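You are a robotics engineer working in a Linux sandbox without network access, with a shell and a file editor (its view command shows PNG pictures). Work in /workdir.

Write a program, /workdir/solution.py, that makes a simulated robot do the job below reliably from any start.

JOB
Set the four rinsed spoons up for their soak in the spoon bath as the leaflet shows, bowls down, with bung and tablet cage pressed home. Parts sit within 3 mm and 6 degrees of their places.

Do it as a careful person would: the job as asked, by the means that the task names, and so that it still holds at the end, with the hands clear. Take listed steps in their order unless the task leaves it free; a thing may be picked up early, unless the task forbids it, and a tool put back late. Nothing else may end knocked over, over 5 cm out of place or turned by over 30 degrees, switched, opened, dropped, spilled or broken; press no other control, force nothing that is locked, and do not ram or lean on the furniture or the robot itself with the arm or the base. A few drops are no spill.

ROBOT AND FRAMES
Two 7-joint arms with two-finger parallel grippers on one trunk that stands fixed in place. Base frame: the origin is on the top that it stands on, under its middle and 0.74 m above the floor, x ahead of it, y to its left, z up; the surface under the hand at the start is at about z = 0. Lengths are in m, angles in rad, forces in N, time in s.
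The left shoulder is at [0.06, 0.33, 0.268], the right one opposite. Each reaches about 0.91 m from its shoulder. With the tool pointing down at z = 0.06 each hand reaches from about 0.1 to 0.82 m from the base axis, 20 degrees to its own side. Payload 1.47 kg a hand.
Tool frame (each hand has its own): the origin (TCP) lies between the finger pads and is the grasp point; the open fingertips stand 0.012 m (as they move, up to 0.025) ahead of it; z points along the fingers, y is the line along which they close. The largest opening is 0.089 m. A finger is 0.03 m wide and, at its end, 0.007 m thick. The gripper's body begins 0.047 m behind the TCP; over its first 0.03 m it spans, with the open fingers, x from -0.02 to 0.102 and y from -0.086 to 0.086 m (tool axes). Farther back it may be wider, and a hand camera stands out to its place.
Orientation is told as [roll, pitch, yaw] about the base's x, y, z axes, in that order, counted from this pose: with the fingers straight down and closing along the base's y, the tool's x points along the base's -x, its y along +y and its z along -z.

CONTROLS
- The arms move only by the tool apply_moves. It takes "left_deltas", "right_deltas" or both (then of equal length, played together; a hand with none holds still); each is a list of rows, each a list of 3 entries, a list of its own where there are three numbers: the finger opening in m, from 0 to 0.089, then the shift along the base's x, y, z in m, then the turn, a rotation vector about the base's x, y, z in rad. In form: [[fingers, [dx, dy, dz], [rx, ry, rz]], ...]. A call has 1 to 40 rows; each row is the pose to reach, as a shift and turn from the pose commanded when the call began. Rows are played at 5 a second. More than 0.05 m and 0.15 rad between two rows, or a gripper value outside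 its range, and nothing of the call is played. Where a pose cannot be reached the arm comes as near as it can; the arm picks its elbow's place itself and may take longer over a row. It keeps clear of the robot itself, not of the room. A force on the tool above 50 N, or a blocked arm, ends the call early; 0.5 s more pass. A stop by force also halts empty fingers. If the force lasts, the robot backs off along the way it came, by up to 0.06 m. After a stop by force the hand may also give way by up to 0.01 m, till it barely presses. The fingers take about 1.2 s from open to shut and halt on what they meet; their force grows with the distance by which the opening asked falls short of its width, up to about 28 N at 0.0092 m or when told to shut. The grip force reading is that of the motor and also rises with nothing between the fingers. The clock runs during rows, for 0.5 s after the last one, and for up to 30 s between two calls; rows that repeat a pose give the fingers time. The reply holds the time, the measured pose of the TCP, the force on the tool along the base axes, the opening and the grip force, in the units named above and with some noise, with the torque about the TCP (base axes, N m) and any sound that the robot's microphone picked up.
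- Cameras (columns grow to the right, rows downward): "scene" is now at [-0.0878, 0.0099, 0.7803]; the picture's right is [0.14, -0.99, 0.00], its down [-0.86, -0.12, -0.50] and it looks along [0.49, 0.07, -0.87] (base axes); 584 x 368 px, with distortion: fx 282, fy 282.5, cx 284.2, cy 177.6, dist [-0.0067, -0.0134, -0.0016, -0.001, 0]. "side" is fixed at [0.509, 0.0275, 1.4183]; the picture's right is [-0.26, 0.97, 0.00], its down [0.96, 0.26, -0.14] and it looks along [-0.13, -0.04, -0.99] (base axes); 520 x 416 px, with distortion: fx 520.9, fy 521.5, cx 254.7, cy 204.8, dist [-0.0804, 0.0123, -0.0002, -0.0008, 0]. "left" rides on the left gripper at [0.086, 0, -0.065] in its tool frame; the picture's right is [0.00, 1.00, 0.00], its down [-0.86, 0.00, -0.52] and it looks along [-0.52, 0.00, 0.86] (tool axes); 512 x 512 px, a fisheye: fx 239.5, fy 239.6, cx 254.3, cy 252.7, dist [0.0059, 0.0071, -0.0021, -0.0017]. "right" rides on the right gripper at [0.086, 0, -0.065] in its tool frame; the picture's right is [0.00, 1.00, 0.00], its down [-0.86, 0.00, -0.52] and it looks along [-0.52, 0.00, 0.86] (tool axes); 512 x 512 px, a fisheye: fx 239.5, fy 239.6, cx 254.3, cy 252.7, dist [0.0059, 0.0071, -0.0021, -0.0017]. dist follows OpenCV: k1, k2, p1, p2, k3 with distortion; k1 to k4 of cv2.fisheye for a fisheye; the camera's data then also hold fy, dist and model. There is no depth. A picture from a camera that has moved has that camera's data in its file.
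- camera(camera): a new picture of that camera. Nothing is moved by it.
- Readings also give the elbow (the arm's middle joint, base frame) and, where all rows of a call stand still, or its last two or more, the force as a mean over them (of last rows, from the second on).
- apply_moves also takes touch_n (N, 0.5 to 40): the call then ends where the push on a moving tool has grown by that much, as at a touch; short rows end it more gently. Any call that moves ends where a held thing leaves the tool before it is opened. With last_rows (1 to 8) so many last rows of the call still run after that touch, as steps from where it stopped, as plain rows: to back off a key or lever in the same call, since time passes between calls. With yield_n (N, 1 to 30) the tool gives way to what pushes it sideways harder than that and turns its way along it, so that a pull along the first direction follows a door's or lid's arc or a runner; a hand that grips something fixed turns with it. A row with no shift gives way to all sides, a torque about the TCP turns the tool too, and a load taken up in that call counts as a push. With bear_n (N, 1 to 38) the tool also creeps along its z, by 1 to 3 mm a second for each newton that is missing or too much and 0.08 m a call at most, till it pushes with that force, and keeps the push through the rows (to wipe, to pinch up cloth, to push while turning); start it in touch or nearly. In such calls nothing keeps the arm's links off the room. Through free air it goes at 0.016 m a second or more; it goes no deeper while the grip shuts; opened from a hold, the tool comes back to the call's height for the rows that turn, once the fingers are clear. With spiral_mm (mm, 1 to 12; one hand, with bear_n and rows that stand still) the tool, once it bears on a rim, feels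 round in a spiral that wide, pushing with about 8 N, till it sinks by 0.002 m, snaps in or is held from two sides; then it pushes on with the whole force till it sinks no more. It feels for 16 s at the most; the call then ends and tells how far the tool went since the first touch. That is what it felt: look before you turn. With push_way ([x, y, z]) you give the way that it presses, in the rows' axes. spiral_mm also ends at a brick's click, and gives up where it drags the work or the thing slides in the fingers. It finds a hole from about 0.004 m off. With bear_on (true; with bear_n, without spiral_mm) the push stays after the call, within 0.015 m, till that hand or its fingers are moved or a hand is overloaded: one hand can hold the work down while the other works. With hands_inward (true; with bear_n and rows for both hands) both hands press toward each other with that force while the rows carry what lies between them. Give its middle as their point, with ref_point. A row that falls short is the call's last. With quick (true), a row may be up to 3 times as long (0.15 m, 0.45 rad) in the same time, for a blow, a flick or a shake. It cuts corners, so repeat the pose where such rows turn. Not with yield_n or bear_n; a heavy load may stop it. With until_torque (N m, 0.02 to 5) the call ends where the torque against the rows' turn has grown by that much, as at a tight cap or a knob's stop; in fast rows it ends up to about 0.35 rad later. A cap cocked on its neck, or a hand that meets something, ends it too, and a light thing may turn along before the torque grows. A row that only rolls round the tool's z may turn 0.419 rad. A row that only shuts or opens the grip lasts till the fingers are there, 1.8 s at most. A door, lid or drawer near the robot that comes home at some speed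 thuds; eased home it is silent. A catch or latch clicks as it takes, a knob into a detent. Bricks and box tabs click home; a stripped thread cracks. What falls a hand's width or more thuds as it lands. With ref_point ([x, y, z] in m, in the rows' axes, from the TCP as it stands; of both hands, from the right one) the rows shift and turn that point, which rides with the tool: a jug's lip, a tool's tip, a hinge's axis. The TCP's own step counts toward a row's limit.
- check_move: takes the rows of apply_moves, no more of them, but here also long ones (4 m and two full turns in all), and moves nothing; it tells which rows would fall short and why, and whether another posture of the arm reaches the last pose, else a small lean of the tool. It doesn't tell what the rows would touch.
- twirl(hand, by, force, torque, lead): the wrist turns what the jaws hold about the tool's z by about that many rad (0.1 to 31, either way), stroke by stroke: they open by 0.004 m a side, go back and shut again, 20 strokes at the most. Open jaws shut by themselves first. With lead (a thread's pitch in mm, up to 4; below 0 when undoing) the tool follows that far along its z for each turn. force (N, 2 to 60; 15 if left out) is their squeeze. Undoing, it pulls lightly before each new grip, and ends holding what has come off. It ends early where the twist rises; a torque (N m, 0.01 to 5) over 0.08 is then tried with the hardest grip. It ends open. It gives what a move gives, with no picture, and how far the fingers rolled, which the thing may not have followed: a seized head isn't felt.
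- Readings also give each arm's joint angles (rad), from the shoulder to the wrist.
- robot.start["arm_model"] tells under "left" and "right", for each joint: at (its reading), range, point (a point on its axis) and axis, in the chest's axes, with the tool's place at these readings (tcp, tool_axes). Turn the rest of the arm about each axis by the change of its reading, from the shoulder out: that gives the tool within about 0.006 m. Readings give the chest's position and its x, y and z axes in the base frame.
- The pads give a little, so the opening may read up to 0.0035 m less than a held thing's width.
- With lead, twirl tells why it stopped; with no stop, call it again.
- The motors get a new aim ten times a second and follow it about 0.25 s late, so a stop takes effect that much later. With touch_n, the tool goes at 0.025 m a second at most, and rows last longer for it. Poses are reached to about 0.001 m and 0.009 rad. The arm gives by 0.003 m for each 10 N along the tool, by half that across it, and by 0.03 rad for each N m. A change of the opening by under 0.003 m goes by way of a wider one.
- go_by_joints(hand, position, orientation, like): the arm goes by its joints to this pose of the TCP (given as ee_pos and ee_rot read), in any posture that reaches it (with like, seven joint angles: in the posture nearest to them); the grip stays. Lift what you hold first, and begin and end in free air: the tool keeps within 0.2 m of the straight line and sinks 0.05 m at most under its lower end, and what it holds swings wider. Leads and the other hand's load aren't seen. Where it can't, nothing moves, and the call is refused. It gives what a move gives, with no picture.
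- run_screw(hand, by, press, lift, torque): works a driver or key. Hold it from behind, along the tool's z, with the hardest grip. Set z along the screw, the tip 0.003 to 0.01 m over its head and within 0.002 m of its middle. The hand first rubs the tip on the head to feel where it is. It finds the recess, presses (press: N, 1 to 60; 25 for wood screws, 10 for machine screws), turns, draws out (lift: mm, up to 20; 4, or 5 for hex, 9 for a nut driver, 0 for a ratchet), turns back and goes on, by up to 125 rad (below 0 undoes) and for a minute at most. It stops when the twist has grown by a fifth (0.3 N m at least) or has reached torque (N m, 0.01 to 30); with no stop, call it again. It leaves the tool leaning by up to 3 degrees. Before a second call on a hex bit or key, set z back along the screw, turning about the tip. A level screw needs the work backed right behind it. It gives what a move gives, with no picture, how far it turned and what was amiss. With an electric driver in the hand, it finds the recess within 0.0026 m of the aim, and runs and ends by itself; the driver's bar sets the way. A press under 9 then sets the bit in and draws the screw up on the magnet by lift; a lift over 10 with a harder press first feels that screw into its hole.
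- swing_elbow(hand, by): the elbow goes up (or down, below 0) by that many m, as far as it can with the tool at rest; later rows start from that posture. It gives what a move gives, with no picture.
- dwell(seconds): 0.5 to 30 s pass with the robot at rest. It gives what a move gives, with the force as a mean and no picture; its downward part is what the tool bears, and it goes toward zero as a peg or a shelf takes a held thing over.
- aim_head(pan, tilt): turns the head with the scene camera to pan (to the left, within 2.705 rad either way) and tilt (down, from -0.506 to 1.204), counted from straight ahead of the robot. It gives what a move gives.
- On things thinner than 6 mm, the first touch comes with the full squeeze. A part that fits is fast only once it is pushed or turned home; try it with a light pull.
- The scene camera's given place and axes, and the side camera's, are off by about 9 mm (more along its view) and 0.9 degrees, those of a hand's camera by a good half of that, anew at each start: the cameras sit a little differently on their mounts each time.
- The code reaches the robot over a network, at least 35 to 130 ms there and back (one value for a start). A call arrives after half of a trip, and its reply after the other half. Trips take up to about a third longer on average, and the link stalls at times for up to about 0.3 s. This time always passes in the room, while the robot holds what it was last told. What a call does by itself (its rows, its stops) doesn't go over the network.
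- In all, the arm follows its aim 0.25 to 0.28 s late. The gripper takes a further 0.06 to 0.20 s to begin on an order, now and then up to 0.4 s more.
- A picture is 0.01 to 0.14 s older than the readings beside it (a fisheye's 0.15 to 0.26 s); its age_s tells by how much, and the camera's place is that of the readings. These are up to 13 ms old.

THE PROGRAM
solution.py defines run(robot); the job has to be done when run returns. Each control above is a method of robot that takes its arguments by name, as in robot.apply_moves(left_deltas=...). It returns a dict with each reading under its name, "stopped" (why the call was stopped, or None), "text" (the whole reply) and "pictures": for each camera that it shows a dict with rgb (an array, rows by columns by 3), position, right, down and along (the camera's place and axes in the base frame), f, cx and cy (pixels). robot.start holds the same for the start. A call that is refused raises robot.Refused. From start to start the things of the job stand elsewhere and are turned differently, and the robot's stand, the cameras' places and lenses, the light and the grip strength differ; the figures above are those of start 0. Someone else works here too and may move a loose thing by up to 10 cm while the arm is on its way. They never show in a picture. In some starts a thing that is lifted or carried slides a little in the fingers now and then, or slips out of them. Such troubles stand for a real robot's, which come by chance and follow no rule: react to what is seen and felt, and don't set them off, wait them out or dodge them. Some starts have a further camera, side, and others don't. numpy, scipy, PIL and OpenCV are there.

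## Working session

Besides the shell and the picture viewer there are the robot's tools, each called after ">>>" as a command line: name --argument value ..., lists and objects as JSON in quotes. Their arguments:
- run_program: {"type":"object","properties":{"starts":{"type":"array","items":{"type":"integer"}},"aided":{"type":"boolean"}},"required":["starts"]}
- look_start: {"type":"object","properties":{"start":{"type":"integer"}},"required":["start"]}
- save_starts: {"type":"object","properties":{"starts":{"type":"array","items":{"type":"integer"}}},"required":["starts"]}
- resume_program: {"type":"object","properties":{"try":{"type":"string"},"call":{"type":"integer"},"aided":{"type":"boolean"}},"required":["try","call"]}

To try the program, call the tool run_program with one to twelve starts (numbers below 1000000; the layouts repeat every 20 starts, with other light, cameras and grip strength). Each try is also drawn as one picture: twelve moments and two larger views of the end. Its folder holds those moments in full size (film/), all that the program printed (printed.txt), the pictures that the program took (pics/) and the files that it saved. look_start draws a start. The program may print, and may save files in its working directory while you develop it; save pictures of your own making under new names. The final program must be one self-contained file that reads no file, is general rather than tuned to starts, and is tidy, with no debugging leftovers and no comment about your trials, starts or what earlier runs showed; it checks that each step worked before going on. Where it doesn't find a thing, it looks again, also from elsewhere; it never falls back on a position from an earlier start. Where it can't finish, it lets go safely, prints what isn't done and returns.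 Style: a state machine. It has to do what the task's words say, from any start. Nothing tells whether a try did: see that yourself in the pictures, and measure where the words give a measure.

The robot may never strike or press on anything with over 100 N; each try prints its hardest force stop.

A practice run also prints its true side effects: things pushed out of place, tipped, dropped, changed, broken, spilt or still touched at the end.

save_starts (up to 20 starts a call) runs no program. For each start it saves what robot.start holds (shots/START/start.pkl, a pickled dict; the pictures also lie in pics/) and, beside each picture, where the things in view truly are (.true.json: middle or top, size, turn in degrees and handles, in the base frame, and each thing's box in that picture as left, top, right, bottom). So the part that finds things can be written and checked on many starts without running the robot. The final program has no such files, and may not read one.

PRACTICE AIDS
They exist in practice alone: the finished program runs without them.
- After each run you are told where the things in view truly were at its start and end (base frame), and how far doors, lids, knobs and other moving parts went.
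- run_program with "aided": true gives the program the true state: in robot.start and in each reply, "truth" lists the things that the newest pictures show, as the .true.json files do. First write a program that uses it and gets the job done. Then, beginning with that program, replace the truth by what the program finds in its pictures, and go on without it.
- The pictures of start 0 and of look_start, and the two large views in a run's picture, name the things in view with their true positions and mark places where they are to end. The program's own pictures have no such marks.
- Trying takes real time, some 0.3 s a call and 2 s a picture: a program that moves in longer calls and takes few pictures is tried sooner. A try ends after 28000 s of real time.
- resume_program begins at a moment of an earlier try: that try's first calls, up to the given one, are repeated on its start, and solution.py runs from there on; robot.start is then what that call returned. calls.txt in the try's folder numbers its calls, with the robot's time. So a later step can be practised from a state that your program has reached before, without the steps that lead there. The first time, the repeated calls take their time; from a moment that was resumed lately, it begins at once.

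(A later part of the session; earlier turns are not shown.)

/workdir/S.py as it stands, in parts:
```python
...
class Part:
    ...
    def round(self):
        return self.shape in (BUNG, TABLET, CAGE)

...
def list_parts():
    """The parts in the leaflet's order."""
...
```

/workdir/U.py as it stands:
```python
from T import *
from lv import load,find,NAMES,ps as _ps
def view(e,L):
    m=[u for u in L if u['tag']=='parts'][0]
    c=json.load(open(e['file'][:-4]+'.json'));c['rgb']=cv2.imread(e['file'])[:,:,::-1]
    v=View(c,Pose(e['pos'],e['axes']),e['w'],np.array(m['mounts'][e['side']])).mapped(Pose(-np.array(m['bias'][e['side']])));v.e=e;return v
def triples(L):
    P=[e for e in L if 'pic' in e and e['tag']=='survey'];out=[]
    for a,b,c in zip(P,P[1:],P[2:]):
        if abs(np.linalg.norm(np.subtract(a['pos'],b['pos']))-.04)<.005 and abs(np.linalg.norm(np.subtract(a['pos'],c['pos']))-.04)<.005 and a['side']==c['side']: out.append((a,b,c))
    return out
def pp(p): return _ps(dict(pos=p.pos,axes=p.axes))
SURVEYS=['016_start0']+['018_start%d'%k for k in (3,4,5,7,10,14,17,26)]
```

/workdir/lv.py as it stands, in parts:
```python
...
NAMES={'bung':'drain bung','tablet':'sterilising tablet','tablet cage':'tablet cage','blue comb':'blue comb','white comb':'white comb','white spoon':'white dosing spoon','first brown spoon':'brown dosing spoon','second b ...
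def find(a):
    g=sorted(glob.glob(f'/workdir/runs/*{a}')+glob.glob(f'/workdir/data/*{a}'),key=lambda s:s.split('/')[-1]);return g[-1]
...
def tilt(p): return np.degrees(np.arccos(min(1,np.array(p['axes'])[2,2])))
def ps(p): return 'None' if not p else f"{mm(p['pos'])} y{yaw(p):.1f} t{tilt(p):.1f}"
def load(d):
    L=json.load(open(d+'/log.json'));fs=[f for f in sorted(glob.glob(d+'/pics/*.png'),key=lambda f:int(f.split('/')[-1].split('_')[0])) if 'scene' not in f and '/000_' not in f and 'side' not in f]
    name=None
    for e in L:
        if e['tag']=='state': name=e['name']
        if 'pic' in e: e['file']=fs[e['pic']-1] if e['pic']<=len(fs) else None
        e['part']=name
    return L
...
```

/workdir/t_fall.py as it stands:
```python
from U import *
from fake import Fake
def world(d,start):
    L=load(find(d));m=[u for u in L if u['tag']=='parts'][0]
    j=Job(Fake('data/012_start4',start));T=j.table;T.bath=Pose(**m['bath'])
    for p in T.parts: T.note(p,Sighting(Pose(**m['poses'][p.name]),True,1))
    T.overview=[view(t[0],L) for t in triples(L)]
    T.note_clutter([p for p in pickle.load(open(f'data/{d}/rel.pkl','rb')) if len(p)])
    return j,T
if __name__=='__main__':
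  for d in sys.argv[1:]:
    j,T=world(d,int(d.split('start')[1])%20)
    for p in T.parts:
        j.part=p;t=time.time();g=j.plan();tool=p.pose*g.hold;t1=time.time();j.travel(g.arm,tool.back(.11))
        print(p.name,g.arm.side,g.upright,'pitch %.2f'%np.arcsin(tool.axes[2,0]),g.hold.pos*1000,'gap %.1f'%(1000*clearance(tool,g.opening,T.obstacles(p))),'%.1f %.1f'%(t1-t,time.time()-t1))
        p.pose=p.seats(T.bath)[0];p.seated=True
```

```bash
cd /workdir; python3 lv.py 026_start65 198 222 | cut -c1-200; cat > tmp_a.py <<'EOF'
from U import *
L=load(find('026_start65'))
P=[e for e in L if 'pic' in e and e['part']=='blue comb'][:4]
print([(e['n'],e['side']) for e in P])
ims=[enh(cv2.imread(e['file'])) for e in P]
cv2.imwrite('/tmp/a.png',np.hstack(ims))
EOF
python3 tmp_a.py; grep -h -o '"name": "blue comb"[^}]*' shots/{2,5,13,19}/pics/*scene.true.json | cut -c1-160
```

```text
198 pic 47 l
   bath True [199.1  51.9  -0.3] y-87.8 t0.1
   refine tablet cage [181.5  99.1   5.8] y-87.7 t0.1 0.75
198 == choose tablet cage [181.5  99.1   5.8] y-87.7 t0.1
198 == reach blue comb [177.6 192.3   0. ] y178.5 t0.0
199 apply l t272 [180.8  92.2 278.6] [-0.0, -0.0, 1.51] w59.8 [0.1 0.3 0.7]
200 go_by l t274 [299.8 500.7 358.7] [0.0, 0.0, 1.9] w59.8 [ 0.1 -0.6 -0.4]
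201 check every row is in reach
202 check every row is in reach
203 check every row is in reach
   plan right [177.6 192.3  36.8] [ 0.   0.  36.8] gap 5
204 check right hand would fall short: row 19, 20, 21 (row 19: the arm would mee
205 check right hand would fall short: row 19, 20, 21, 22 (row 19: the arm would
206 check right hand would fall short: row 19, 20, 21, 22, 23 (row 19: the arm w
207 check every row is in reach
208 apply r t279 [180.4 191.  148.8] [-0.01, 0.0, -0.03] w14.0 [-0.7  0.6 -0.3]
209 apply r t281 [178.  192.4 146.8] [0.0, -0.0, -0.03] w14.0 [-0.1  0.4  0.5]
211 pic 48 r
   refine blue comb [177.8 190.4  -0. ] y178.4 t0.1 0.68
212 apply r t283 [177.1 192.3 141.7] [0.0, -0.0, -0.03] w14.0 [ 0.5  1.1 -0.5] {'touch_n': 5} right hand out of reach, approached as far as the arm can: row 2 (row 2: the arm would mee
212 == withdraw blue comb 
213 apply r t284 [177.1 192.3 141.8] [0.0, -0.0, -0.03] w14.0 [-0.1 -0.1  0.8]
213 == find blue comb [177.8 190.4  -0. ] y178.4 t0.1
214 check every row is in reach
215 check right hand would fall short: row 1, 3, 4, 5, 6, 7, 8, 9, 10, 11 (row 1
216 check right hand would fall short: row 1, 2, 3, 4, 5, 6, 7, 8, 9, 10, 11, 12
217 check right hand would fall short: row 1, 2, 3, 4, 5, 6, 7, 8, 9, 10, 11, 12
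218 check right hand would fall short: row 5, 6, 7, 8, 9, 10, 11 (row 5: the arm
219 check right hand would fall short: row 1 (row 1: the arm would meet the othe
220 check right hand would fall short: row 1, 2, 3, 4, 5, 6, 7, 8, 9, 10, 11, 12
221 apply r t286 [177.  192.3 141.7] [0.0, -0.0, -0.03] w88.4 [ 0.5  0.4 -0.3] right hand out of reach, approached as far as the arm can: row 1 (row 1: the arm would mee
222 go_by r t289 [260.7 120.4 280.3] [0.0, 0.44, -0.54] w88.4 [-0.1 -0.4 -0.5]
[(211, 'right'), (226, 'right'), (229, 'right'), (232, 'right')]
"name": "blue comb", "centre": [0.361, 0.206, 0.017], "size": [0.202, 0.005, 0.034], "yaw": 4.0, "tilt": 0, "foot_top_z": [0.0, 0.034], "box": [229, 125, 238, 1
"name": "blue comb", "centre": [0.178, 0.191, 0.017], "size": [0.202, 0.005, 0.034], "yaw": -2.0, "tilt": 0, "foot_top_z": [0.0, 0.034], "box": [215, 144, 236, 
"name": "blue comb", "centre": [0.364, 0.149, 0.017], "size": [0.202, 0.005, 0.034], "yaw": 4.0, "tilt": 0, "foot_top_z": [0.0, 0.034], "box": [224, 141, 229, 1
"name": "blue comb", "centre": [0.329, 0.153, 0.017], "size": [0.202, 0.005, 0.034], "yaw": 7.0, "tilt": 0, "foot_top_z": [0.0, 0.034], "box": [243, 142, 246, 2
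```

View /tmp/a.png

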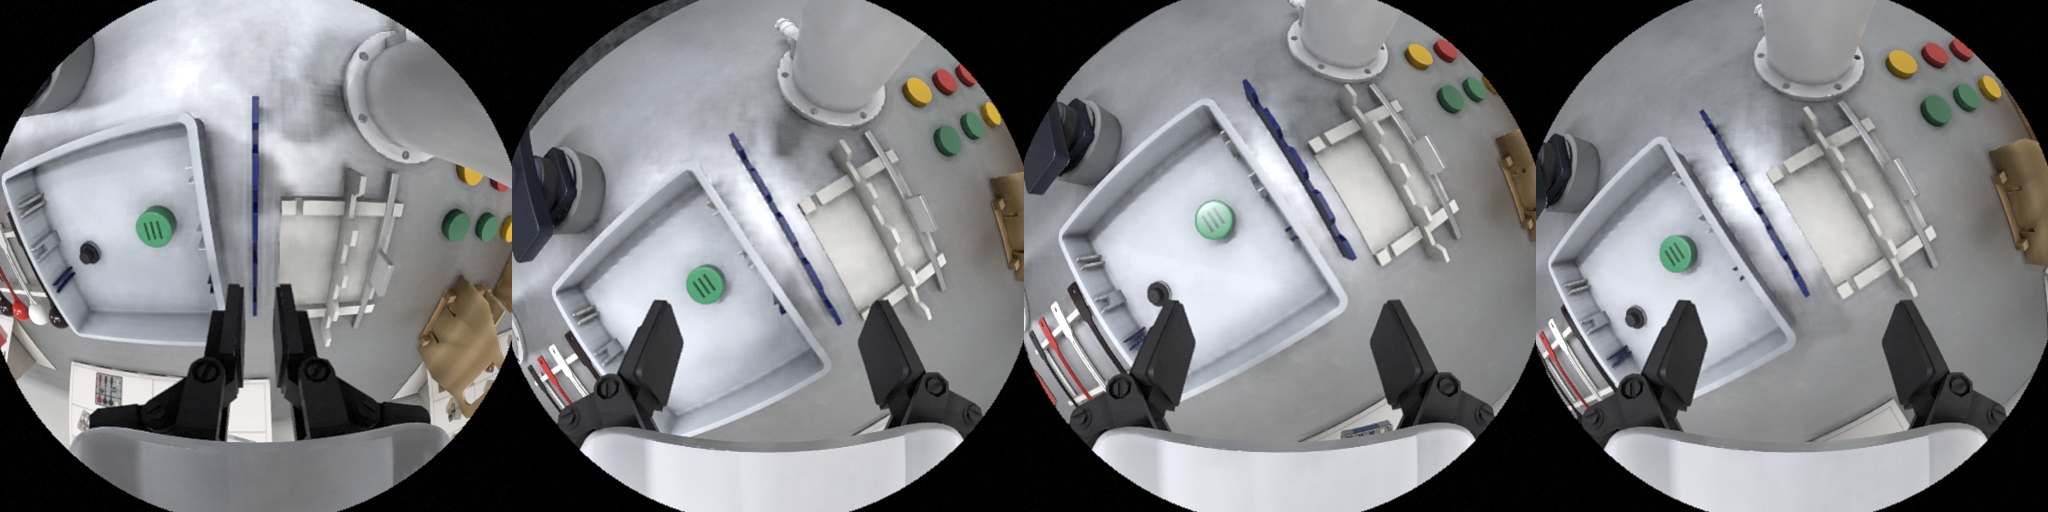

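```bash
cd /workdir; python3 - <<'EOF'
from lv import *
L=load(find('026_start65'))
for e in L:
    if e['tag']=='judged' and e['name']=='blue comb':
        print(e['views'],*[f"\n   q{q:.2f} promise {pr:.2f} score {q/pr:.2f} {ps(p)} {lv}" for q,p,lv,pr in e['found']])
EOF
cat src/c_search.py
```

```text
8 
   q0.82 promise 2.05 score 0.40 [177.6 192.3   0.2] y178.5 t0.3 True 
   q0.32 promise 1.19 score 0.27 [130.3 193.5  -0.7] y178.3 t0.2 True 
   q0.32 promise 1.21 score 0.26 [225.9 191.7   3. ] y-1.4 t0.3 True 
   q0.20 promise 0.98 score 0.20 [138.9 193.6   2.1] y178.6 t0.4 True 
   q0.18 promise 0.95 score 0.19 [201.8 191.8   2.2] y178.4 t0.2 True
3 
   q1.60 promise 3.24 score 0.50 [177.9 190.5  33.8] y178.4 t179.8 False 
   q0.97 promise 2.16 score 0.45 [178.  190.5   0. ] y178.4 t0.1 True 
   q0.90 promise 2.02 score 0.45 [178.  190.6   0.1] y-1.6 t0.3 False 
   q0.37 promise 2.00 score 0.19 [210.3 189.5  34.1] y-1.6 t179.8 False 
   q0.33 promise 1.85 score 0.18 [233.  188.9  33.9] y-1.7 t179.6 False
6 
   q1.42 promise 3.24 score 0.44 [178.  190.5  34. ] y178.4 t179.9 False 
   q1.03 promise 2.16 score 0.47 [177.9 190.5  -0. ] y178.4 t0.0 True 
   q0.96 promise 2.02 score 0.47 [177.9 190.5  -0. ] y-1.6 t0.1 False 
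   q0.29 promise 1.35 score 0.21 [224.9 189.2  -0.1] y178.3 t0.0 True 
   q0.26 promise 1.21 score 0.21 [224.9 189.1  -0.1] y178.3 t0.0 False
3 
   q3.50 promise 4.76 score 0.74 [ 399.9 -141.6   34.4] y-89.9 t179.4 False 
   q1.36 promise 2.86 score 0.48 [ 399.9 -103.5   34.3] y90.1 t179.5 False 
   q1.24 promise 2.90 score 0.43 [ 399.9 -183.2   34.3] y-90.0 t179.5 False 
   q1.07 promise 2.25 score 0.47 [ 400.1 -141.7   -0. ] y90.0 t0.2 True 
   q0.96 promise 2.02 score 0.48 [ 400.2 -141.7    0.2] y90.1 t0.5 False
6 
   q3.06 promise 4.76 score 0.64 [ 399.8 -141.1   34.3] y-89.9 t179.9 False 
   q0.82 promise 2.25 score 0.37 [ 400.1 -140.9    0.4] y90.1 t0.4 True 
   q0.77 promise 2.90 score 0.26 [ 399.9 -182.    34.2] y-90.0 t180.0 False 
   q0.69 promise 2.86 score 0.24 [ 399.8 -103.3   34.2] y90.1 t179.8 False 
   q0.69 promise 2.02 score 0.34 [ 399.9 -140.9    0.4] y90.1 t0.1 False


# ---------------------------------------------------------------- finding things

CELL = 2.5 * MM


def some(items, count):
    """At most that many of the items, evenly spread."""
    return items[np.linspace(0, len(items) - 1, min(count, len(items))).astype(int)]


def tone(colours):
    """Log brightness and two hues from a view's colours."""
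    light = np.maximum(colours[..., :1], 0.02)
    return np.concatenate([np.log(light + 0.03), colours[..., 1:] / (light + 0.15)], -1)


def likeness(tones, colour):
    """1 where the tones lie between the colour's two limits, falling to 0 outside."""
    low, high = np.array(colour, np.float32)
    outside = np.maximum(low - tones, 0) + np.maximum(tones - high, 0)
    return np.exp(-np.sum((outside / np.array([0.3, 0.1, 0.1], np.float32)) ** 2, -1))


class Overhead:
    """A view redrawn as if its camera looked straight down."""
    HALF, FOCUS = 260, 190

    def __init__(self, view):
        self.eye = view.camera.pos
        u, v = np.mgrid[-self.HALF:self.HALF, -self.HALF:self.HALF][::-1] / self.FOCUS
        pixels = view.pixels(self.eye + np.dstack([u, v, -np.ones_like(u)]))
        self.tones = tone(view.colours(pixels))
        self.valid = cv2.erode(view.sees(pixels).astype(np.float32), np.ones((3, 3)))
        self.trust = self.valid / (1 + (u ** 2 + v ** 2) ** 3).astype(np.float32)

    def features(self, blur):
        """Edge direction (as a doubled angle), tones and ones, all weighted by trust."""
        gx, gy = (cv2.Sobel(self.tones, -1, *order, scale=1 / 8) for order in ((1, 0), (0, 1)))
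        xx, xy, yy = (np.sum(a * b, 2) for a, b in ((gx, gx), (gx, gy), (gy, gy)))
        edges = cv2.GaussianBlur(np.dstack([xx - yy, 2 * xy]) / (xx + yy + 0.025 ** 2)[..., None], (0, 0), blur)
        return np.dstack([edges, self.tones, np.ones_like(xx)]) * self.trust[..., None]

    def onto(self, image, corner, size, height):
        """The image laid on a level grid at that height."""
        scale = self.FOCUS / (self.eye[2] - height)
        warp = np.c_[np.eye(2) * CELL * scale, self.HALF + (corner - self.eye[:2]) * scale]
        return cv2.warpAffine(image, warp, size, flags=cv2.INTER_LINEAR | cv2.WARP_INVERSE_MAP)


class Chart:
    """What several views agree on, level by level, over a rectangle of the table."""
    LEVEL, BORDER = 4 * MM, 66

    def __init__(self, views, low, high, blur=0.7):
        self.low = np.array(low[:2], float)
        self.size = ((np.array(high[:2]) - self.low) / CELL).astype(int) + 1
        self.layers = [(sheet, sheet.features(blur)) for sheet in map(Overhead, views)]
        self.levels = {}

    def level(self, index):
        if index not in self.levels:
            total = sum(sheet.onto(image, self.low - self.BORDER * CELL, (self.size + 2 * self.BORDER).tolist(), index * self.LEVEL)
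                        for sheet, image in self.layers)
            count = total[..., 5:]
            self.levels[index] = (total[..., :2] / (count + 0.15 * len(self.layers) ** 0.5)).transpose(2, 0, 1).copy(), \
                total[..., 2:5] / (count + 1e-3)
        return self.levels[index]

    def search(self, shape, colour, attitudes, yaws, count):
        """The best places, apart from each other, for the shape in any of the attitudes and yaws."""
        best, choice = np.zeros(self.size[::-1], np.float32), np.zeros(self.size[::-1], int)
        poses, alike = [], {}
        for attitude in attitudes:
            eye = (~attitude)([1e-3, 2e-3, 10])
            index = shape.outline(eye)
            index = index[np.hypot(*(shape.tangents[index] @ attitude.axes.T)[:, :2].T) > 0.7]
            lengthwise = np.abs(shape.tangents[index, 0]) > 0.95
            index = np.r_[some(index[lengthwise], 28), some(index[~lengthwise], 16)]
            skin = shape.skin[~shape.hides(eye, shape.skin)][:12 if colour else 0]
            for yaw in yaws:
                pose = Pose(axes=turn(yaw * Z)) * attitude
                doubled = 2 * bearing(pose.axes @ shape.tangents[index].T)
                score = np.zeros_like(best)
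                for (level, window), angle in zip(self.windows(pose(shape.points[index])), doubled):
                    for layer, weight in zip(self.level(level)[0], (np.cos(angle), np.sin(angle))):
                        cv2.scaleAdd(layer[window], -weight / len(index), score, score)
                if colour:
                    match = np.zeros_like(best)
                    for level, window in self.windows(pose(skin)):
                        if level not in alike:
                            alike[level] = likeness(self.level(level)[1], colour)
                        match += alike[level][window]
                    score *= 0.2 + 0.8 * match / len(skin)
                choice[score > best] = len(poses)
                np.maximum(best, score, out=best)
                poses.append(pose)
        rows, cols = np.nonzero((best == cv2.dilate(best, np.ones((7, 7)))) & (best > 0))
        return [(poses[choice[rows[i], cols[i]]] + [*(self.low + CELL * np.array([cols[i], rows[i]])), 0], best[rows[i], cols[i]])
                for i in np.argsort(-best[rows, cols])[:count]]

    def windows(self, points):
        for col, row, level in (points / [CELL, CELL, self.LEVEL] + [self.BORDER, self.BORDER, 0]).round().astype(int):
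            yield level, np.s_[row:row + self.size[1], col:col + self.size[0]]


def find_bath(views, low, high, rough=False):
    """The bath's pose, up to a quarter turn, and its score; rough allows for an uncorrected mount."""
    places = Chart(views, low, high, blur=2).search(BATH, None, [Pose()], np.radians(np.arange(0, 90, 2)), 2)
    spread = [0.01, 0.01, 0.01, 0.01, 0.01, 0.05] if rough else [0.01, 0.01, 0.001, 0.001, 0.001, 0.05]
    fits = [fit(BATH, pose.nudged([0, 0, 0, 0, 0, yaw]), views, spread, (8, 5, 3, 2)) for pose, _ in places for yaw in (0, np.pi / 2)]
    return max(fits, key=lambda found: found[1], default=(None, 0.0))


def nearest_turn(pose, like):
    """The quarter turn of the pose that is nearest to the other."""
    return pose.nudged([0, 0, 0, 0, 0, np.round(pose.offset(like)[5] / (np.pi / 2)) * np.pi / 2])


def calibrate(views, guess):
    """Corrects the mount that the views share from the empty bath; returns the bath's pose and score."""
    mount, corners = views[0].mount, np.array([[-105, -105, 52], [105, -105, 52], [105, 105, 52], [-105, 105, 52]]) * MM
    sightings = [(view, *find_bath([view], guess.pos - 0.06, guess.pos + 0.06, rough=True)) for view in views]
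    sightings = [(view.nominal, ~view.camera * nearest_turn(pose, guess)) for view, pose, score in sightings if score > 0.5]
    if len(sightings) < 3:
        return guess, 0.0

    def misfit(steps):
        places = [(camera.nudged(steps[:6]) * seen)(corners) for camera, seen in sightings]
        return np.r_[np.ravel(places - (guess + steps[6:9]).nudged([0, 0, 0, 0, 0, steps[9]])(corners)) / (2 * MM),
                     steps[:6] / 0.01, (guess.pos[2] + steps[8]) / MM]

    guess = Pose(guess.pos, turn(bearing(guess.axes[:, 0]) * Z))
    steps = least_squares(misfit, np.zeros(10), loss="soft_l1", x_scale=0.01).x
    mount[:] = steps[:6]

    def drain_light(pose):
        spots = [(view, view.pixels(pose([[*DRAIN, 8]] * np.array(MM)))) for view in views]
        return np.median([view.colours(spot[None])[0, 0, 0] for view, spot in spots if view.sees(spot)[0]] or [9])

    pose = min(((guess + steps[6:9]).nudged([0, 0, 0, 0, 0, steps[9] + n * np.pi / 2]) for n in range(4)), key=drain_light)
    pose, marks = fit(FLOOR_MARKS, pose + -pose.pos[2] * Z, views, [0.01, 0.01, 2e-4, 2e-4, 2e-4, 0.1], (8, 6, 4, 3), mount=mount)
    pose, rim = fit(BATH, pose, views, [0.01, 0.01, 0.002, 0.002, 0.002, 0.1], (4, 3, 2, 1.5, 1.5), mount=mount)
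    return pose, min(marks, rim)


def relief(views):
    """Points on whatever stands on the table, by stereo between level views a few centimetres apart."""
    first, *others = sheets = [Overhead(view) for view in views]
    images = [s.tones - cv2.GaussianBlur(s.tones, (0, 0), 4) for s in sheets]
    size, top = first.valid.shape, first.eye[2]
    nearness = np.arange(1 / (top + 0.03), 1 / 0.09, 0.09)
    heights = top - 1 / nearness
    costs = np.zeros((len(heights), *size), np.float16)
    for cost, height in zip(costs, heights):
        errors = []
        for sheet, image in zip(others, images[1:]):
            scale = (top - height) / (sheet.eye[2] - height)
            warp = np.c_[np.eye(2) * scale, first.HALF * (1 - scale) + (first.eye - sheet.eye)[:2] * first.FOCUS / (sheet.eye[2] - height)]
            moved, valid = (cv2.warpAffine(a, warp, size, flags=cv2.INTER_LINEAR | cv2.WARP_INVERSE_MAP) for a in (image, sheet.valid))
            gap, power = (cv2.blur(cv2.transform(a, np.ones((1, 3))), (7, 7)) for a in ((moved - images[0]) ** 2, moved ** 2 + images[0] ** 2))
            errors.append(np.where(valid > 0.99, (gap + 0.0005) / (power + 0.0005), 1))
        cost[:] = np.mean(errors, 0)
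    slope = np.hypot(*(cv2.Sobel(first.tones[..., 0], -1, *order, scale=1 / 8) for order in ((1, 0), (0, 1))))
    rows, cols = np.nonzero((slope > 0.03) & (first.valid > 0))
    costs = costs[:, rows, cols]
    best = costs[1:-1].argmin(0) + 1
    below, least, above = (costs[best + step, np.arange(len(best))].astype(float) for step in (-1, 0, 1))
    rival = np.where(np.abs(np.arange(len(heights))[:, None] - best) > 3, costs, 1).min(0)
    index = best + np.clip((below - above) / (2 * np.maximum(below - 2 * least + above, 1e-4)), -0.5, 0.5)
    rays = np.c_[(cols - first.HALF) / first.FOCUS, (rows - first.HALF) / first.FOCUS, -np.ones(len(rows))]
    points = first.eye + rays / np.interp(index, np.arange(len(heights)), nearness)[:, None]
    points = points[(least < 0.2) & (rival > 2 * least + 0.1) & (points[:, 2] > 8 * MM)]
    return points[cKDTree(points).query_ball_point(points, 8 * MM, return_length=True) > 12]


def confirmed(clouds):
    """The stereo points that a second cloud bears out, and the others that lie in a large patch."""
    points = np.concatenate(clouds)
    twice = np.sum([cKDTree(cloud).query(points, distance_upper_bound=12 * MM)[0] < 1 for cloud in clouds], 0) > 1
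    patch = np.concatenate([cKDTree(cloud).query_ball_point(cloud, 0.03, return_length=True) for cloud in clouds])
    return points[twice], points[~twice & (patch * (1 - points[:, 2] / 0.35) ** 2 > 60)]
```

```bash
cd /workdir; ls data | tr '\n' ' '; echo; cat t_fall2.py; cat t_q.py | head -40
```

```text
010_start2 011_start10 011_start14 011_start17 011_start4 011_start5 011_start6 011_start7 012_start4 016_start0 018_start10 018_start14 018_start17 018_start26 018_start3 018_start4 018_start5 018_start7 020_start14 020_start17 020_start3 020_start4 020_start5 020_start7 021_start1 021_start14 021_start17 021_start19 021_start3 021_start7 021_start8 021_start9 022_start31 022_start32 022_start33 022_start36 022_start38 022_start40 022_start41 022_start42 022_start46 022_start48 022_start49 022_start55 023_start0 024_start0 025_start36 025_start42 025_start46 025_start60 025_start61 025_start63 026_start64 026_start65 026_start67 026_start68 026_start69 026_start70 026_start71 026_start72 026_start73 026_start74 026_start75 026_start77 check.json check2.json 
from t_fall import *
j,T=world('018_start7',7)
for i,roll,tl in((0,119,0),(0,180,0),(1,90,0),(2,90,0),(2,180,0),(3,90,0),(4,-90,0),(4,60,0),(5,180,.11),(5,180,-.11),(9,90,0)):
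    p=T.parts[i];old=p.pose;pose=Pose([.45,.02,0],turn(1.2*Z)@turn(tl*Y)@turn(np.radians(roll)*X));pose+=-pose(p.shape.points)[:,2].min()*Z
    p.pose,p.level=pose,False;j.part=p;t=time.time();g=j.grasp=j.plan();tool=pose*g.hold
    print(p.name,roll,g.arm.side,g.upright,'cost %.1f pitch %.2f w%.1f'%(g.cost,np.arcsin(tool.axes[2,0]),g.width*1000),g.hold.pos*1000,'low %.1f gap %.1f'%(1000*lowest(tool,g.width),1000*clearance(tool,g.opening,T.obstacles(p))),'%.1fs'%(time.time()-t))
    t=time.time()
    if p.round:
        c,fp=next(T.free_places(p,g,~g.hold));q=fp*~g.hold;print('    put',pp(q),'low %.1f'%(1000*q(p.shape.points)[:,2].min()),round(c,1),'%.1fs'%(time.time()-t))
    else:
        for c,k in first(takings(p,g),1):
            k.arm=j.other(g.arm);print('    take',round(c,1),k.hold.pos*1000,k.hold.axes[:,2])
            for c,m in first(meetings(p,g,k,T.obstacles(p)),2): print('       meet',round(c,1),(m*g.hold).pos,(m*g.hold).axes[:,2],(m*k.hold).pos,(m*k.hold).axes[:,2],'%.1fs'%(time.time()-t))
    p.pose,p.level=old,True
from lv import *
import glob
rows=[]
for d in sorted(glob.glob('data/02[0-2]_*')+glob.glob('data/018_*')+[g for a in sys.argv[1:] for g in glob.glob('data/'+a+'_*')]):
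    L=load(d);st=None;seen=set();prev={}
    for e in L:
        if e['tag']=='state': st=e['state']
        if e['tag']=='call' and st not in('offer','take_over'):
            q=np.array(e['q']);p=np.array(e['pos']);s=e['side'];o=1 if s=='left' else -1
            if p[2]<0.16: rows.append((d[5:],e['n'],st,s[0],-o*p[1],p[0],p[2],q[2]*o,q[3],q[1]))
A=np.array([r[4:] for r in rows]);print(len(A),np.percentile(np.abs(A[:,3]),[50,90,99,99.9]))
last=None
for r in rows:
    if abs(r[7])>1.35 and (r[0],r[1]//40)!=last: last=(r[0],r[1]//40);print(*r[:4],np.round(r[4:],2).tolist())
```

```bash
cd /workdir; cat > t_rank.py <<'EOF'
from lv import *
import S
parts={p.name:p for p in S.list_parts()}
def mid(name,p): return np.array(p['axes'])@parts[name].shape.middle+p['pos']
def like(name,p,lv):
    if lv: return 1.
    a=np.array(p['axes']);r=abs(np.degrees(np.arctan2(a[2,1],a[2,2]))) if not parts[name].round else tilt(p)
    return .9 if min(abs(r-x) for x in (0,90,119,180))<14 else .75
n=0
for d in sorted(glob.glob('data/02[0-9]_*')):
    try: L=load(d)
    except: continue
    truth=None
    for i,e in enumerate(L):
        if 'pic' in e and e.get('truth'):
            ts=[t for t in e['truth'] if t['name']==NAMES.get(e['part'])]
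            if ts: truth=ts
        if e['tag']=='judged' and e['part'] and e['found'] and e['views']>3:
            name=e['name'];F=e['found'];m0=mid(name,F[0][1])
            same=[f for f in F if np.linalg.norm((mid(name,f[1])-m0)[:2])<.012]
            alt=max(same,key=lambda f:f[0]/f[3]*like(name,f[1],f[2]));n+=1
            if np.array(alt[1]['axes'])[:,2]@np.array(F[0][1]['axes'])[:,2]<.9:
                t=truth and min(truth,key=lambda t:np.linalg.norm(np.array(t['centre'])-m0))
                nxt=[u['state'] for u in L[i:i+150] if u['tag']=='state'][1:4]
                print(d[5:],name,f"old t{tilt(F[0][1]):.0f} s{F[0][0]/F[0][3]:.2f} p{F[0][3]:.2f} | new t{tilt(alt[1]):.0f} s{alt[0]/alt[3]:.2f} p{alt[3]:.2f} | truth",t and (t['tilt'],round(1000*np.linalg.norm((np.array(t['centre'])-m0)[:2]))),nxt)
print(n)
EOF
python3 t_rank.py
```

```text
020_start14 tablet cage old t175 s0.45 p1.16 | new t0 s0.42 p1.21 | truth (180, 0) ['inspect', 'choose', 'reach']
020_start17 bung old t169 s0.50 p2.11 | new t0 s0.56 p1.88 | truth (0, 1) ['inspect', 'choose', 'reach']
020_start17 bung old t178 s0.56 p2.29 | new t0 s0.57 p2.21 | truth (180, 1) ['reach', 'choose', 'reach']
020_start3 bung old t177 s0.51 p2.06 | new t0 s0.59 p1.71 | truth (0, 1) ['reach', 'grip', 'put_back']
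020_start3 bung old t169 s0.35 p1.42 | new t120 s0.39 p1.24 | truth (121, 2) ['inspect', 'choose', 'reach']
020_start3 bung old t168 s0.32 p2.30 | new t121 s0.41 p1.77 | truth (121, 3) ['inspect', 'choose', 'reach']
020_start3 bung old t179 s0.48 p2.41 | new t0 s0.45 p2.13 | truth (180, 1) ['reach', 'grip', 'put_back']
020_start3 bung old t178 s0.47 p2.27 | new t0 s0.47 p2.21 | truth (180, 1) ['reach', 'grip', 'put_back']
020_start3 bung old t178 s0.52 p2.57 | new t0 s0.51 p2.52 | truth (180, 1) ['reach', 'choose', 'reach']
020_start3 bung old t168 s0.32 p1.99 | new t132 s0.32 p1.87 | truth (120, 2) ['reach', 'grip', 'put_back']
020_start3 bung old t167 s0.30 p2.03 | new t131 s0.32 p1.49 | truth (121, 1) ['reach', 'grip', 'put_back']
020_start3 bung old t179 s0.56 p2.53 | new t0 s0.54 p2.46 | truth (180, 2) ['reach', 'choose', 'reach']
020_start3 blue comb old t86 s0.14 p3.08 | new t120 s0.17 p1.99 | truth (118, 1) ['reach']
020_start3 blue comb old t86 s0.13 p3.10 | new t120 s0.17 p1.99 | truth (118, 2) ['reach', 'grip', 'withdraw']
020_start3 blue comb old t67 s0.17 p2.07 | new t119 s0.17 p1.99 | truth (118, 2) ['reach', 'choose', 'reach']
020_start3 blue comb old t106 s0.13 p2.83 | new t91 s0.14 p1.94 | truth (118, 1) ['reach', 'choose', 'reach']
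020_start4 white spoon old t6 s0.54 p1.73 | new t175 s0.55 p1.44 | truth (6, 3) ['reach', 'grip', 'carry']
020_start5 bung old t178 s0.50 p2.41 | new t0 s0.51 p2.15 | truth (180, 1) ['reach', 'choose', 'reach']
020_start5 bung old t178 s0.58 p2.41 | new t0 s0.53 p2.32 | truth (180, 1) ['reach', 'choose', 'reach']
020_start5 bung old t178 s0.55 p2.40 | new t0 s0.51 p2.35 | truth (180, 1) ['reach', 'grip', 'put_back']
020_start5 bung old t170 s0.28 p1.81 | new t121 s0.32 p1.51 | truth (121, 1) ['reach', 'grip', 'put_back']
020_start5 bung old t174 s0.30 p1.60 | new t120 s0.37 p1.01 | truth (121, 1) ['reach', 'grip', 'put_back']
020_start7 bung old t179 s0.61 p2.57 | new t0 s0.56 p2.45 | truth (180, 1) ['reach', 'choose', 'reach']
020_start7 red spoon old t7 s0.64 p2.32 | new t173 s0.65 p1.99 | truth (6, 1) ['inspect', 'choose', 'reach']
021_start14 bung old t175 s0.30 p1.47 | new t0 s0.31 p1.26 | truth (180, 2) []
021_start14 bung old t174 s0.23 p1.23 | new t0 s0.27 p0.94 | truth (180, 2) []
021_start14 bung old t176 s0.30 p1.48 | new t0 s0.29 p1.26 | truth (180, 0) ['reach', 'grip']
021_start17 bung old t168 s0.23 p1.92 | new t0 s0.23 p1.80 | truth (0, 1) []
021_start17 bung old t168 s0.23 p1.87 | new t0 s0.22 p1.79 | truth (0, 0) ['reach', 'grip', 'withdraw']
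021_start17 bung old t173 s0.23 p2.05 | new t0 s0.24 p1.66 | truth (0, 1) ['reach', 'grip', 'withdraw']
021_start8 tablet cage old t91 s0.69 p0.81 | new t90 s0.69 p0.37 | truth (90, 1) ['inspect', 'choose', 'reach']
021_start8 tablet cage old t91 s0.56 p0.91 | new t90 s0.70 p0.41 | truth (90, 1) []
021_start8 tablet cage old t90 s0.45 p0.75 | new t91 s0.61 p0.50 | truth (90, 1) ['reach', 'grip', 'withdraw']
021_start8 tablet cage old t90 s0.44 p0.85 | new t90 s0.69 p0.42 | truth (90, 1) []
021_start8 tablet cage old t90 s0.45 p0.78 | new t90 s0.56 p0.44 | truth (90, 1) ['reach']
021_start8 tablet cage old t90 s0.40 p0.76 | new t90 s0.50 p0.44 | truth (90, 1) ['reach', 'grip', 'withdraw']
022_start33 second brown spoon old t153 s0.51 p1.88 | new t0 s0.43 p2.02 | truth None ['inspect', 'choose', 'reach']
026_start65 blue comb old t180 s0.44 p3.24 | new t0 s0.47 p2.16 | truth None ['reach', 'grip', 'offer']
026_start77 bung old t169 s0.22 p1.97 | new t0 s0.23 p1.85 | truth None []
026_start77 bung old t167 s0.22 p1.99 | new t0 s0.22 p1.85 | truth None ['reach']
026_start77 bung old t172 s0.20 p1.99 | new t0 s0.23 p1.72 | truth None ['reach', 'grip', 'withdraw']
026_start77 first brown spoon old t0 s0.23 p1.88 | new t178 s0.26 p1.40 | truth None ['reach', 'grip', 'withdraw']
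026_start77 first brown spoon old t0 s0.27 p2.70 | new t174 s0.34 p1.25 | truth None ['reach', 'grip', 'withdraw']
026_start77 first brown spoon old t0 s0.22 p2.78 | new t174 s0.34 p1.28 | truth None ['reach', 'grip', 'withdraw']
026_start77 first brown spoon old t0 s0.18 p2.80 | new t173 s0.34 p1.19 | truth None ['reach', 'grip']
026_start77 first brown spoon old t0 s0.14 p2.91 | new t173 s0.27 p1.20 | truth None ['reach', 'grip']
026_start77 first brown spoon old t0 s0.11 p2.74 | new t173 s0.22 p1.25 | truth None ['reach']
026_start77 first brown spoon old t0 s0.10 p2.82 | new t171 s0.19 p1.28 | truth None ['finish']
253
```

```bash
cd /workdir; ls; wc -l src/*.py solution.py; cat build.sh
```

```text
K.py
S.py
T.py
U.py
W.py
ba.py
build.sh
cal.pkl
dat.py
data
detail.py
ed.py
fake.py
fit0.py
fs.py
geo.py
lib0.py
lv.py
mont.py
old4
old5
old6
pics
q.py
runs
seq.py
shots
showlog.py
solution.py
src
start0
t_bar.py
t_cage.py
t_cal.py
t_cal2.py
t_clut.py
t_clut2.py
t_col.py
t_dome.py
t_err.py
t_fall.py
t_fall2.py
t_feel.py
t_fit.py
t_hand.py
t_home.py
t_ik.py
t_q.py
t_rack.py
t_rank.py
t_rel.py
t_rel2.py
t_rel3.py
t_search.py
t_shape.py
t_show.py
t_st.py
t_tight.py
tmp_a.py
tmp_b.py
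tmp_e.py
tmp_probe.py
   175 src/a_geometry.py
   140 src/b_vision.py
   183 src/c_search.py
   186 src/d_arm.py
    83 src/dbg.py
   142 src/e_parts.py
   203 src/f_plan.py
   175 src/g_table.py
   455 src/h_job.py
  1743 solution.py
  3485 total
#!/bin/bash
cd /workdir
if [ "$1" = final ]; then cat src/[a-z]_*.py > solution.py; else cat src/[a-z]_*.py src/dbg.py > solution.py; echo "$1" >> solution.py; fi
python3 -c "import solution" && wc -l solution.py
```

```bash
cd /workdir; cat src/g_table.py
```

```text
# ---------------------------------------------------------------- the table

TABLE = np.array([0.02, -0.56]), np.array([0.74, 0.56])
MIDDLE = np.array([0.36, 0.0, 0.0])
RELEASE_GAP, LOW = 9 * MM, 0.068


class Table:
    """What is known about the bath, the parts and whatever else stands about."""

    def __init__(self, arms):
        self.parts, self.bath, self.overview = list_parts(), None, []
        self.clutter, self.fixtures = np.zeros((0, 3)), fixed_posts(arms)

    def waiting(self):
        return [part for part in self.parts if not part.seated]

    def others(self, part):
        return [other for other in self.parts if other.pose and other is not part]

    def in_bath(self, pose):
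        return np.abs((~self.bath)(pose.pos)[:2]).max() < 0.11

    def floor(self, pose):
        return FLOOR * self.in_bath(pose)

    def obstacles(self, part):
        """Points on everything but the part and what it is to cover."""
        others = [other.pose(other.shape.cloud) for other in self.others(part) if not (other.seated and other.seat == part.seat)]
        return np.concatenate([self.clutter, self.fixtures, self.bath(BATH.points), self.bath(GUIDES), *others])

    def screens(self, part):
        """The other parts in the bath, which may hide something."""
        return [(other.shape, other.pose) for other in self.others(part) if self.in_bath(other.pose)]

    def explained(self, points):
        """Which points lie over the bath, a part or the rack round it."""
        ours = np.abs((~self.bath)(points)[:, :2]).max(1) < 0.13
        for part in self.others(None):
            ours |= cKDTree(part.pose(part.shape.skin)[:, :2]).query(points[:, :2])[0] < (12 if part.round else 27) * MM
        return ours

    def note_clutter(self, clouds):
        sure, unsure = confirmed(clouds)
        self.clutter = posts(np.r_[sure[~self.explained(sure) | (sure[:, 2] > LOW)], unsure[~self.explained(unsure)]])

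    def note(self, part, sighting):
        """Notes where a part lies; the first time, it leaves the clutter and tells where its rack is."""
        part.pose, part.level = part.settled(sighting.pose, sighting.level)
        if not part.origin:
            part.origin = part.pose
            self.clutter = self.clutter[~self.explained(self.clutter) | (self.clutter[:, 2] > LOW)]
            if part.pose.pos[2] > MM and not part.round:
                self.fixtures = np.r_[self.fixtures, posts(part.pose(part.rack))]

    def chance(self, part, pose):
        """How well it goes with the bath and the other parts that the part should lie like this."""
        points = (~self.bath * pose)(part.shape.points)
        outset = np.abs(points[points[:, 2] < 0.042, :2]).max(1) - HALF_BATH
        if (outset < -4 * MM).any() and ((outset > 8 * MM).any() or not part.origin):
            return 0.0
        shares = [np.mean(other.shape.tree.query((~other.pose * pose)(part.shape.skin), distance_upper_bound=4 * MM)[0] < 1)
                  for other in self.others(part)]
        return np.clip(1.3 - 2 * sum(shares), 0, 1)

    def support(self, part, pose, others):
        """How well the pose goes with resting on the table, in the bath, or on one of the other points."""
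        points, along = pose(part.shape.cloud), part.shape.cloud[:, 0]
        heights = points[:, 2] - FLOOR * (np.abs((~self.bath)(points)[:, :2]).max(1) < HALF_BATH)
        gaps = np.minimum(heights, others.query(points, distance_upper_bound=0.02)[0] - 3 * MM)
        misfit = max(gaps[along < 25 * MM].min(), gaps[along > -25 * MM].min(), -heights.min())
        return np.interp(misfit, [1.5 * MM, 5 * MM], [1, 0.6])

    def familiar(self, part, pose):
        """How well the pose fits something else that was there from the beginning."""
        if not part.origin or any(np.linalg.norm((other.origin(part.shape.middle) - pose(part.shape.middle))[:2]) < 12 * MM
                                  for other in self.parts if other.origin and other.shape is part.shape):
            return 0.0
        views = sorted(self.overview, key=lambda view: np.linalg.norm(view.camera.pos - pose.pos))[:4]
        return fit(part.shape, pose, views, [MM, MM, MM, 0.005, 0.005, 0.005], (2, 1.5))[1]

    def judged(self, part, sightings, views):
        """The sightings fitted to the views and rated, the best first."""
        rated, others = [], cKDTree(self.obstacles(part))
        for sighting in sightings:
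            spread = [4 * MM, 4 * MM, 2 * MM, *LEVEL[3:]] if sighting.level else LOOSE
            pose, score = refine(part, sighting.pose, views, spread, self.screens(part), (4, 3, 2, 1.5))
            score -= max(0, self.familiar(part, pose) - 0.25 * score)
            score *= self.chance(part, pose) * (self.support(part, pose, others) * part.trust(pose) if part.origin else 1)
            rated.append(replace(sighting, pose=pose, quality=score * sighting.promise))
        return sorted(rated, key=lambda sighting: -sighting.quality)

    def sightings(self, part, chart, views):
        """Places in the chart where the part may lie, the best first."""
        found = []
        for attitudes, yaws, level, likelihood in part.lies():
            places = (place for place in chart.search(part.shape, part.colour, attitudes, yaws, 40) if self.chance(part, place[0]) > 0.3)
            found += [Sighting(pose, level, agreement * likelihood / part.typical) for pose, agreement in first(places, 6)]
        return self.judged(part, found, views)

    def track_bath(self, views, screens):
        """Brings the pose of the bath and of what is in it up to date; returns whether it was seen."""
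        spread = [5 * MM, 5 * MM, 0.7 * MM, 0.001, 0.001, 0.03]
        pose, score = fit(MARKED_BATH, self.bath, views, spread, (7, 4, 2.5, 1.5), screens)
        if score < 0.45:
            pose, _ = find_bath(views[-1:], self.bath.pos - 0.14, self.bath.pos + 0.14)
            pose, score = fit(MARKED_BATH, nearest_turn(pose or self.bath, self.bath), views[-1:], spread, (4, 2.5, 1.5))
        if score < 0.4:
            return False
        for part in self.parts:
            if part.seated:
                part.pose = pose * ~self.bath * part.pose
        self.bath = pose
        return True

    def check(self, part, views):
        """Notes by sight whether the part sits where it should."""
        seat = part.nearest_seat(self.bath)
        part.pose, score = refine(part, seat, views, LEVEL, self.screens(part))
        offset = seat.offset(part.pose)
        part.level = True
        near = np.linalg.norm(offset[:3]) < (4 if part.spans_bath else 2.5) * MM and (part.round or abs(offset[5]) < 0.08)
        part.seated = part.snaps or (score > 0.2 and near)

    def seats(self, part, grasp):
        """The part's seats that suit the grasp, with what each costs, the cheapest first."""
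        arm, hold, obstacles = grasp.arm, grasp.hold, around(self.obstacles(part), self.bath.pos)
        options = [(0.05 * abs(arm.twist(seat * hold) - arm.twist(arm.tool)), seat)
                   for seat in part.seats(self.bath) if lowest(seat * hold, grasp.width) > FLOOR]
        return cheapest(options, lambda seat: crowding(clearance(seat * hold, grasp.width + RELEASE_GAP, obstacles) + 2 * MM),
                        lambda seat: arm.posture(seat * hold)[0], limit=DETOUR * max(2, part.tries / 2))

    def seating_cost(self, part, grasp):
        return next(self.seats(part, grasp), [DETOUR * max(2, part.tries / 2)])[0] / 2

    def grasps(self, part, arms):
        """The grasps on the part with what each costs, counting what has to follow, the cheapest first."""
        pose, floor, obstacles = part.pose, self.floor(part.pose), around(self.obstacles(part), part.pose.pos)
        grasps = [] if part.round and part.level else list(pinch_grasps(part, floor))
        if part.level or not part.round:
            column = min(arms, key=lambda arm: np.linalg.norm(arm.shoulder - pose.pos)).shoulder
            grasps += [grasp for grasp in upright_grasps(part, bearing((~pose)(column))) if (pose * grasp.hold).axes[2, 2] < -0.55
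                       and lowest(pose * grasp.hold, grasp.opening) > floor - 1.5 * MM]

        def effort(grasp):
            tool = pose * grasp.hold
            repeats = sum(0.3 + 2 * np.exp(-4 * unlikeness(tool, old) ** 2) for arm, old in part.failed if arm is grasp.arm)
            return repeats + 3 * max(0, -grasp.arm.outward * tool.pos[1]) + 20 * tool.axes[2, 1] ** 2

        def sequel(grasp):
            if grasp.upright:
                return self.seating_cost(part, grasp)
            unturned = 6 * resting_pitch(part, ~grasp.hold)[1] if part.round else DETOUR
            return min(unturned, next(takings(part, grasp), [np.inf])[0])

        return cheapest([(grasp.cost, replace(grasp, arm=arm)) for grasp in grasps for arm in arms], effort,
                        lambda grasp: crowding(clearance(pose * grasp.hold, grasp.opening, obstacles)),
                        lambda grasp: max(grasp.arm.posture((pose * grasp.hold).back(back))[0] for back in (0, STANDBY)), sequel, limit=35)

    def free_places(self, part, grasp, held):
        """Poses of the tool at which the held part comes to rest on the open table, the best first."""
        arm, obstacles, options = grasp.arm, self.obstacles(part), []
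        points, tree, (pitch, _) = held(part.shape.points), cKDTree(obstacles[:, :2]), resting_pitch(part, held)
        grid = np.array(list(itertools.product(np.arange(0.18, 0.58, 0.02), np.arange(-0.39, 0.4, 0.03), [0])))
        grid = grid[np.abs((~self.bath)(grid)[:, :2]).max(1) > 0.13]
        for yaw in np.arange(12) * np.pi / 6:
            tool = Pose(axes=tool_axes(yaw, pitch))
            tool += -min(tool(points)[:, 2].min(), lowest(tool, grasp.width) - MM) * Z
            room = tree.query((grid[:, None] + tool(some(points, 30)))[..., :2], distance_upper_bound=0.08)[0].min(1)
            options += [(2 * crowding(gap / 4) + 3 * np.linalg.norm(place - MIDDLE) + 0.2 * abs(arm.twist(tool + place)), tool + place)
                        for place, gap in zip(grid, room) if gap > 0.012]
        return cheapest(options, lambda tool: crowding(clearance(tool, grasp.opening, around(obstacles, tool.pos))),
                        lambda tool: arm.posture(tool)[0])
```

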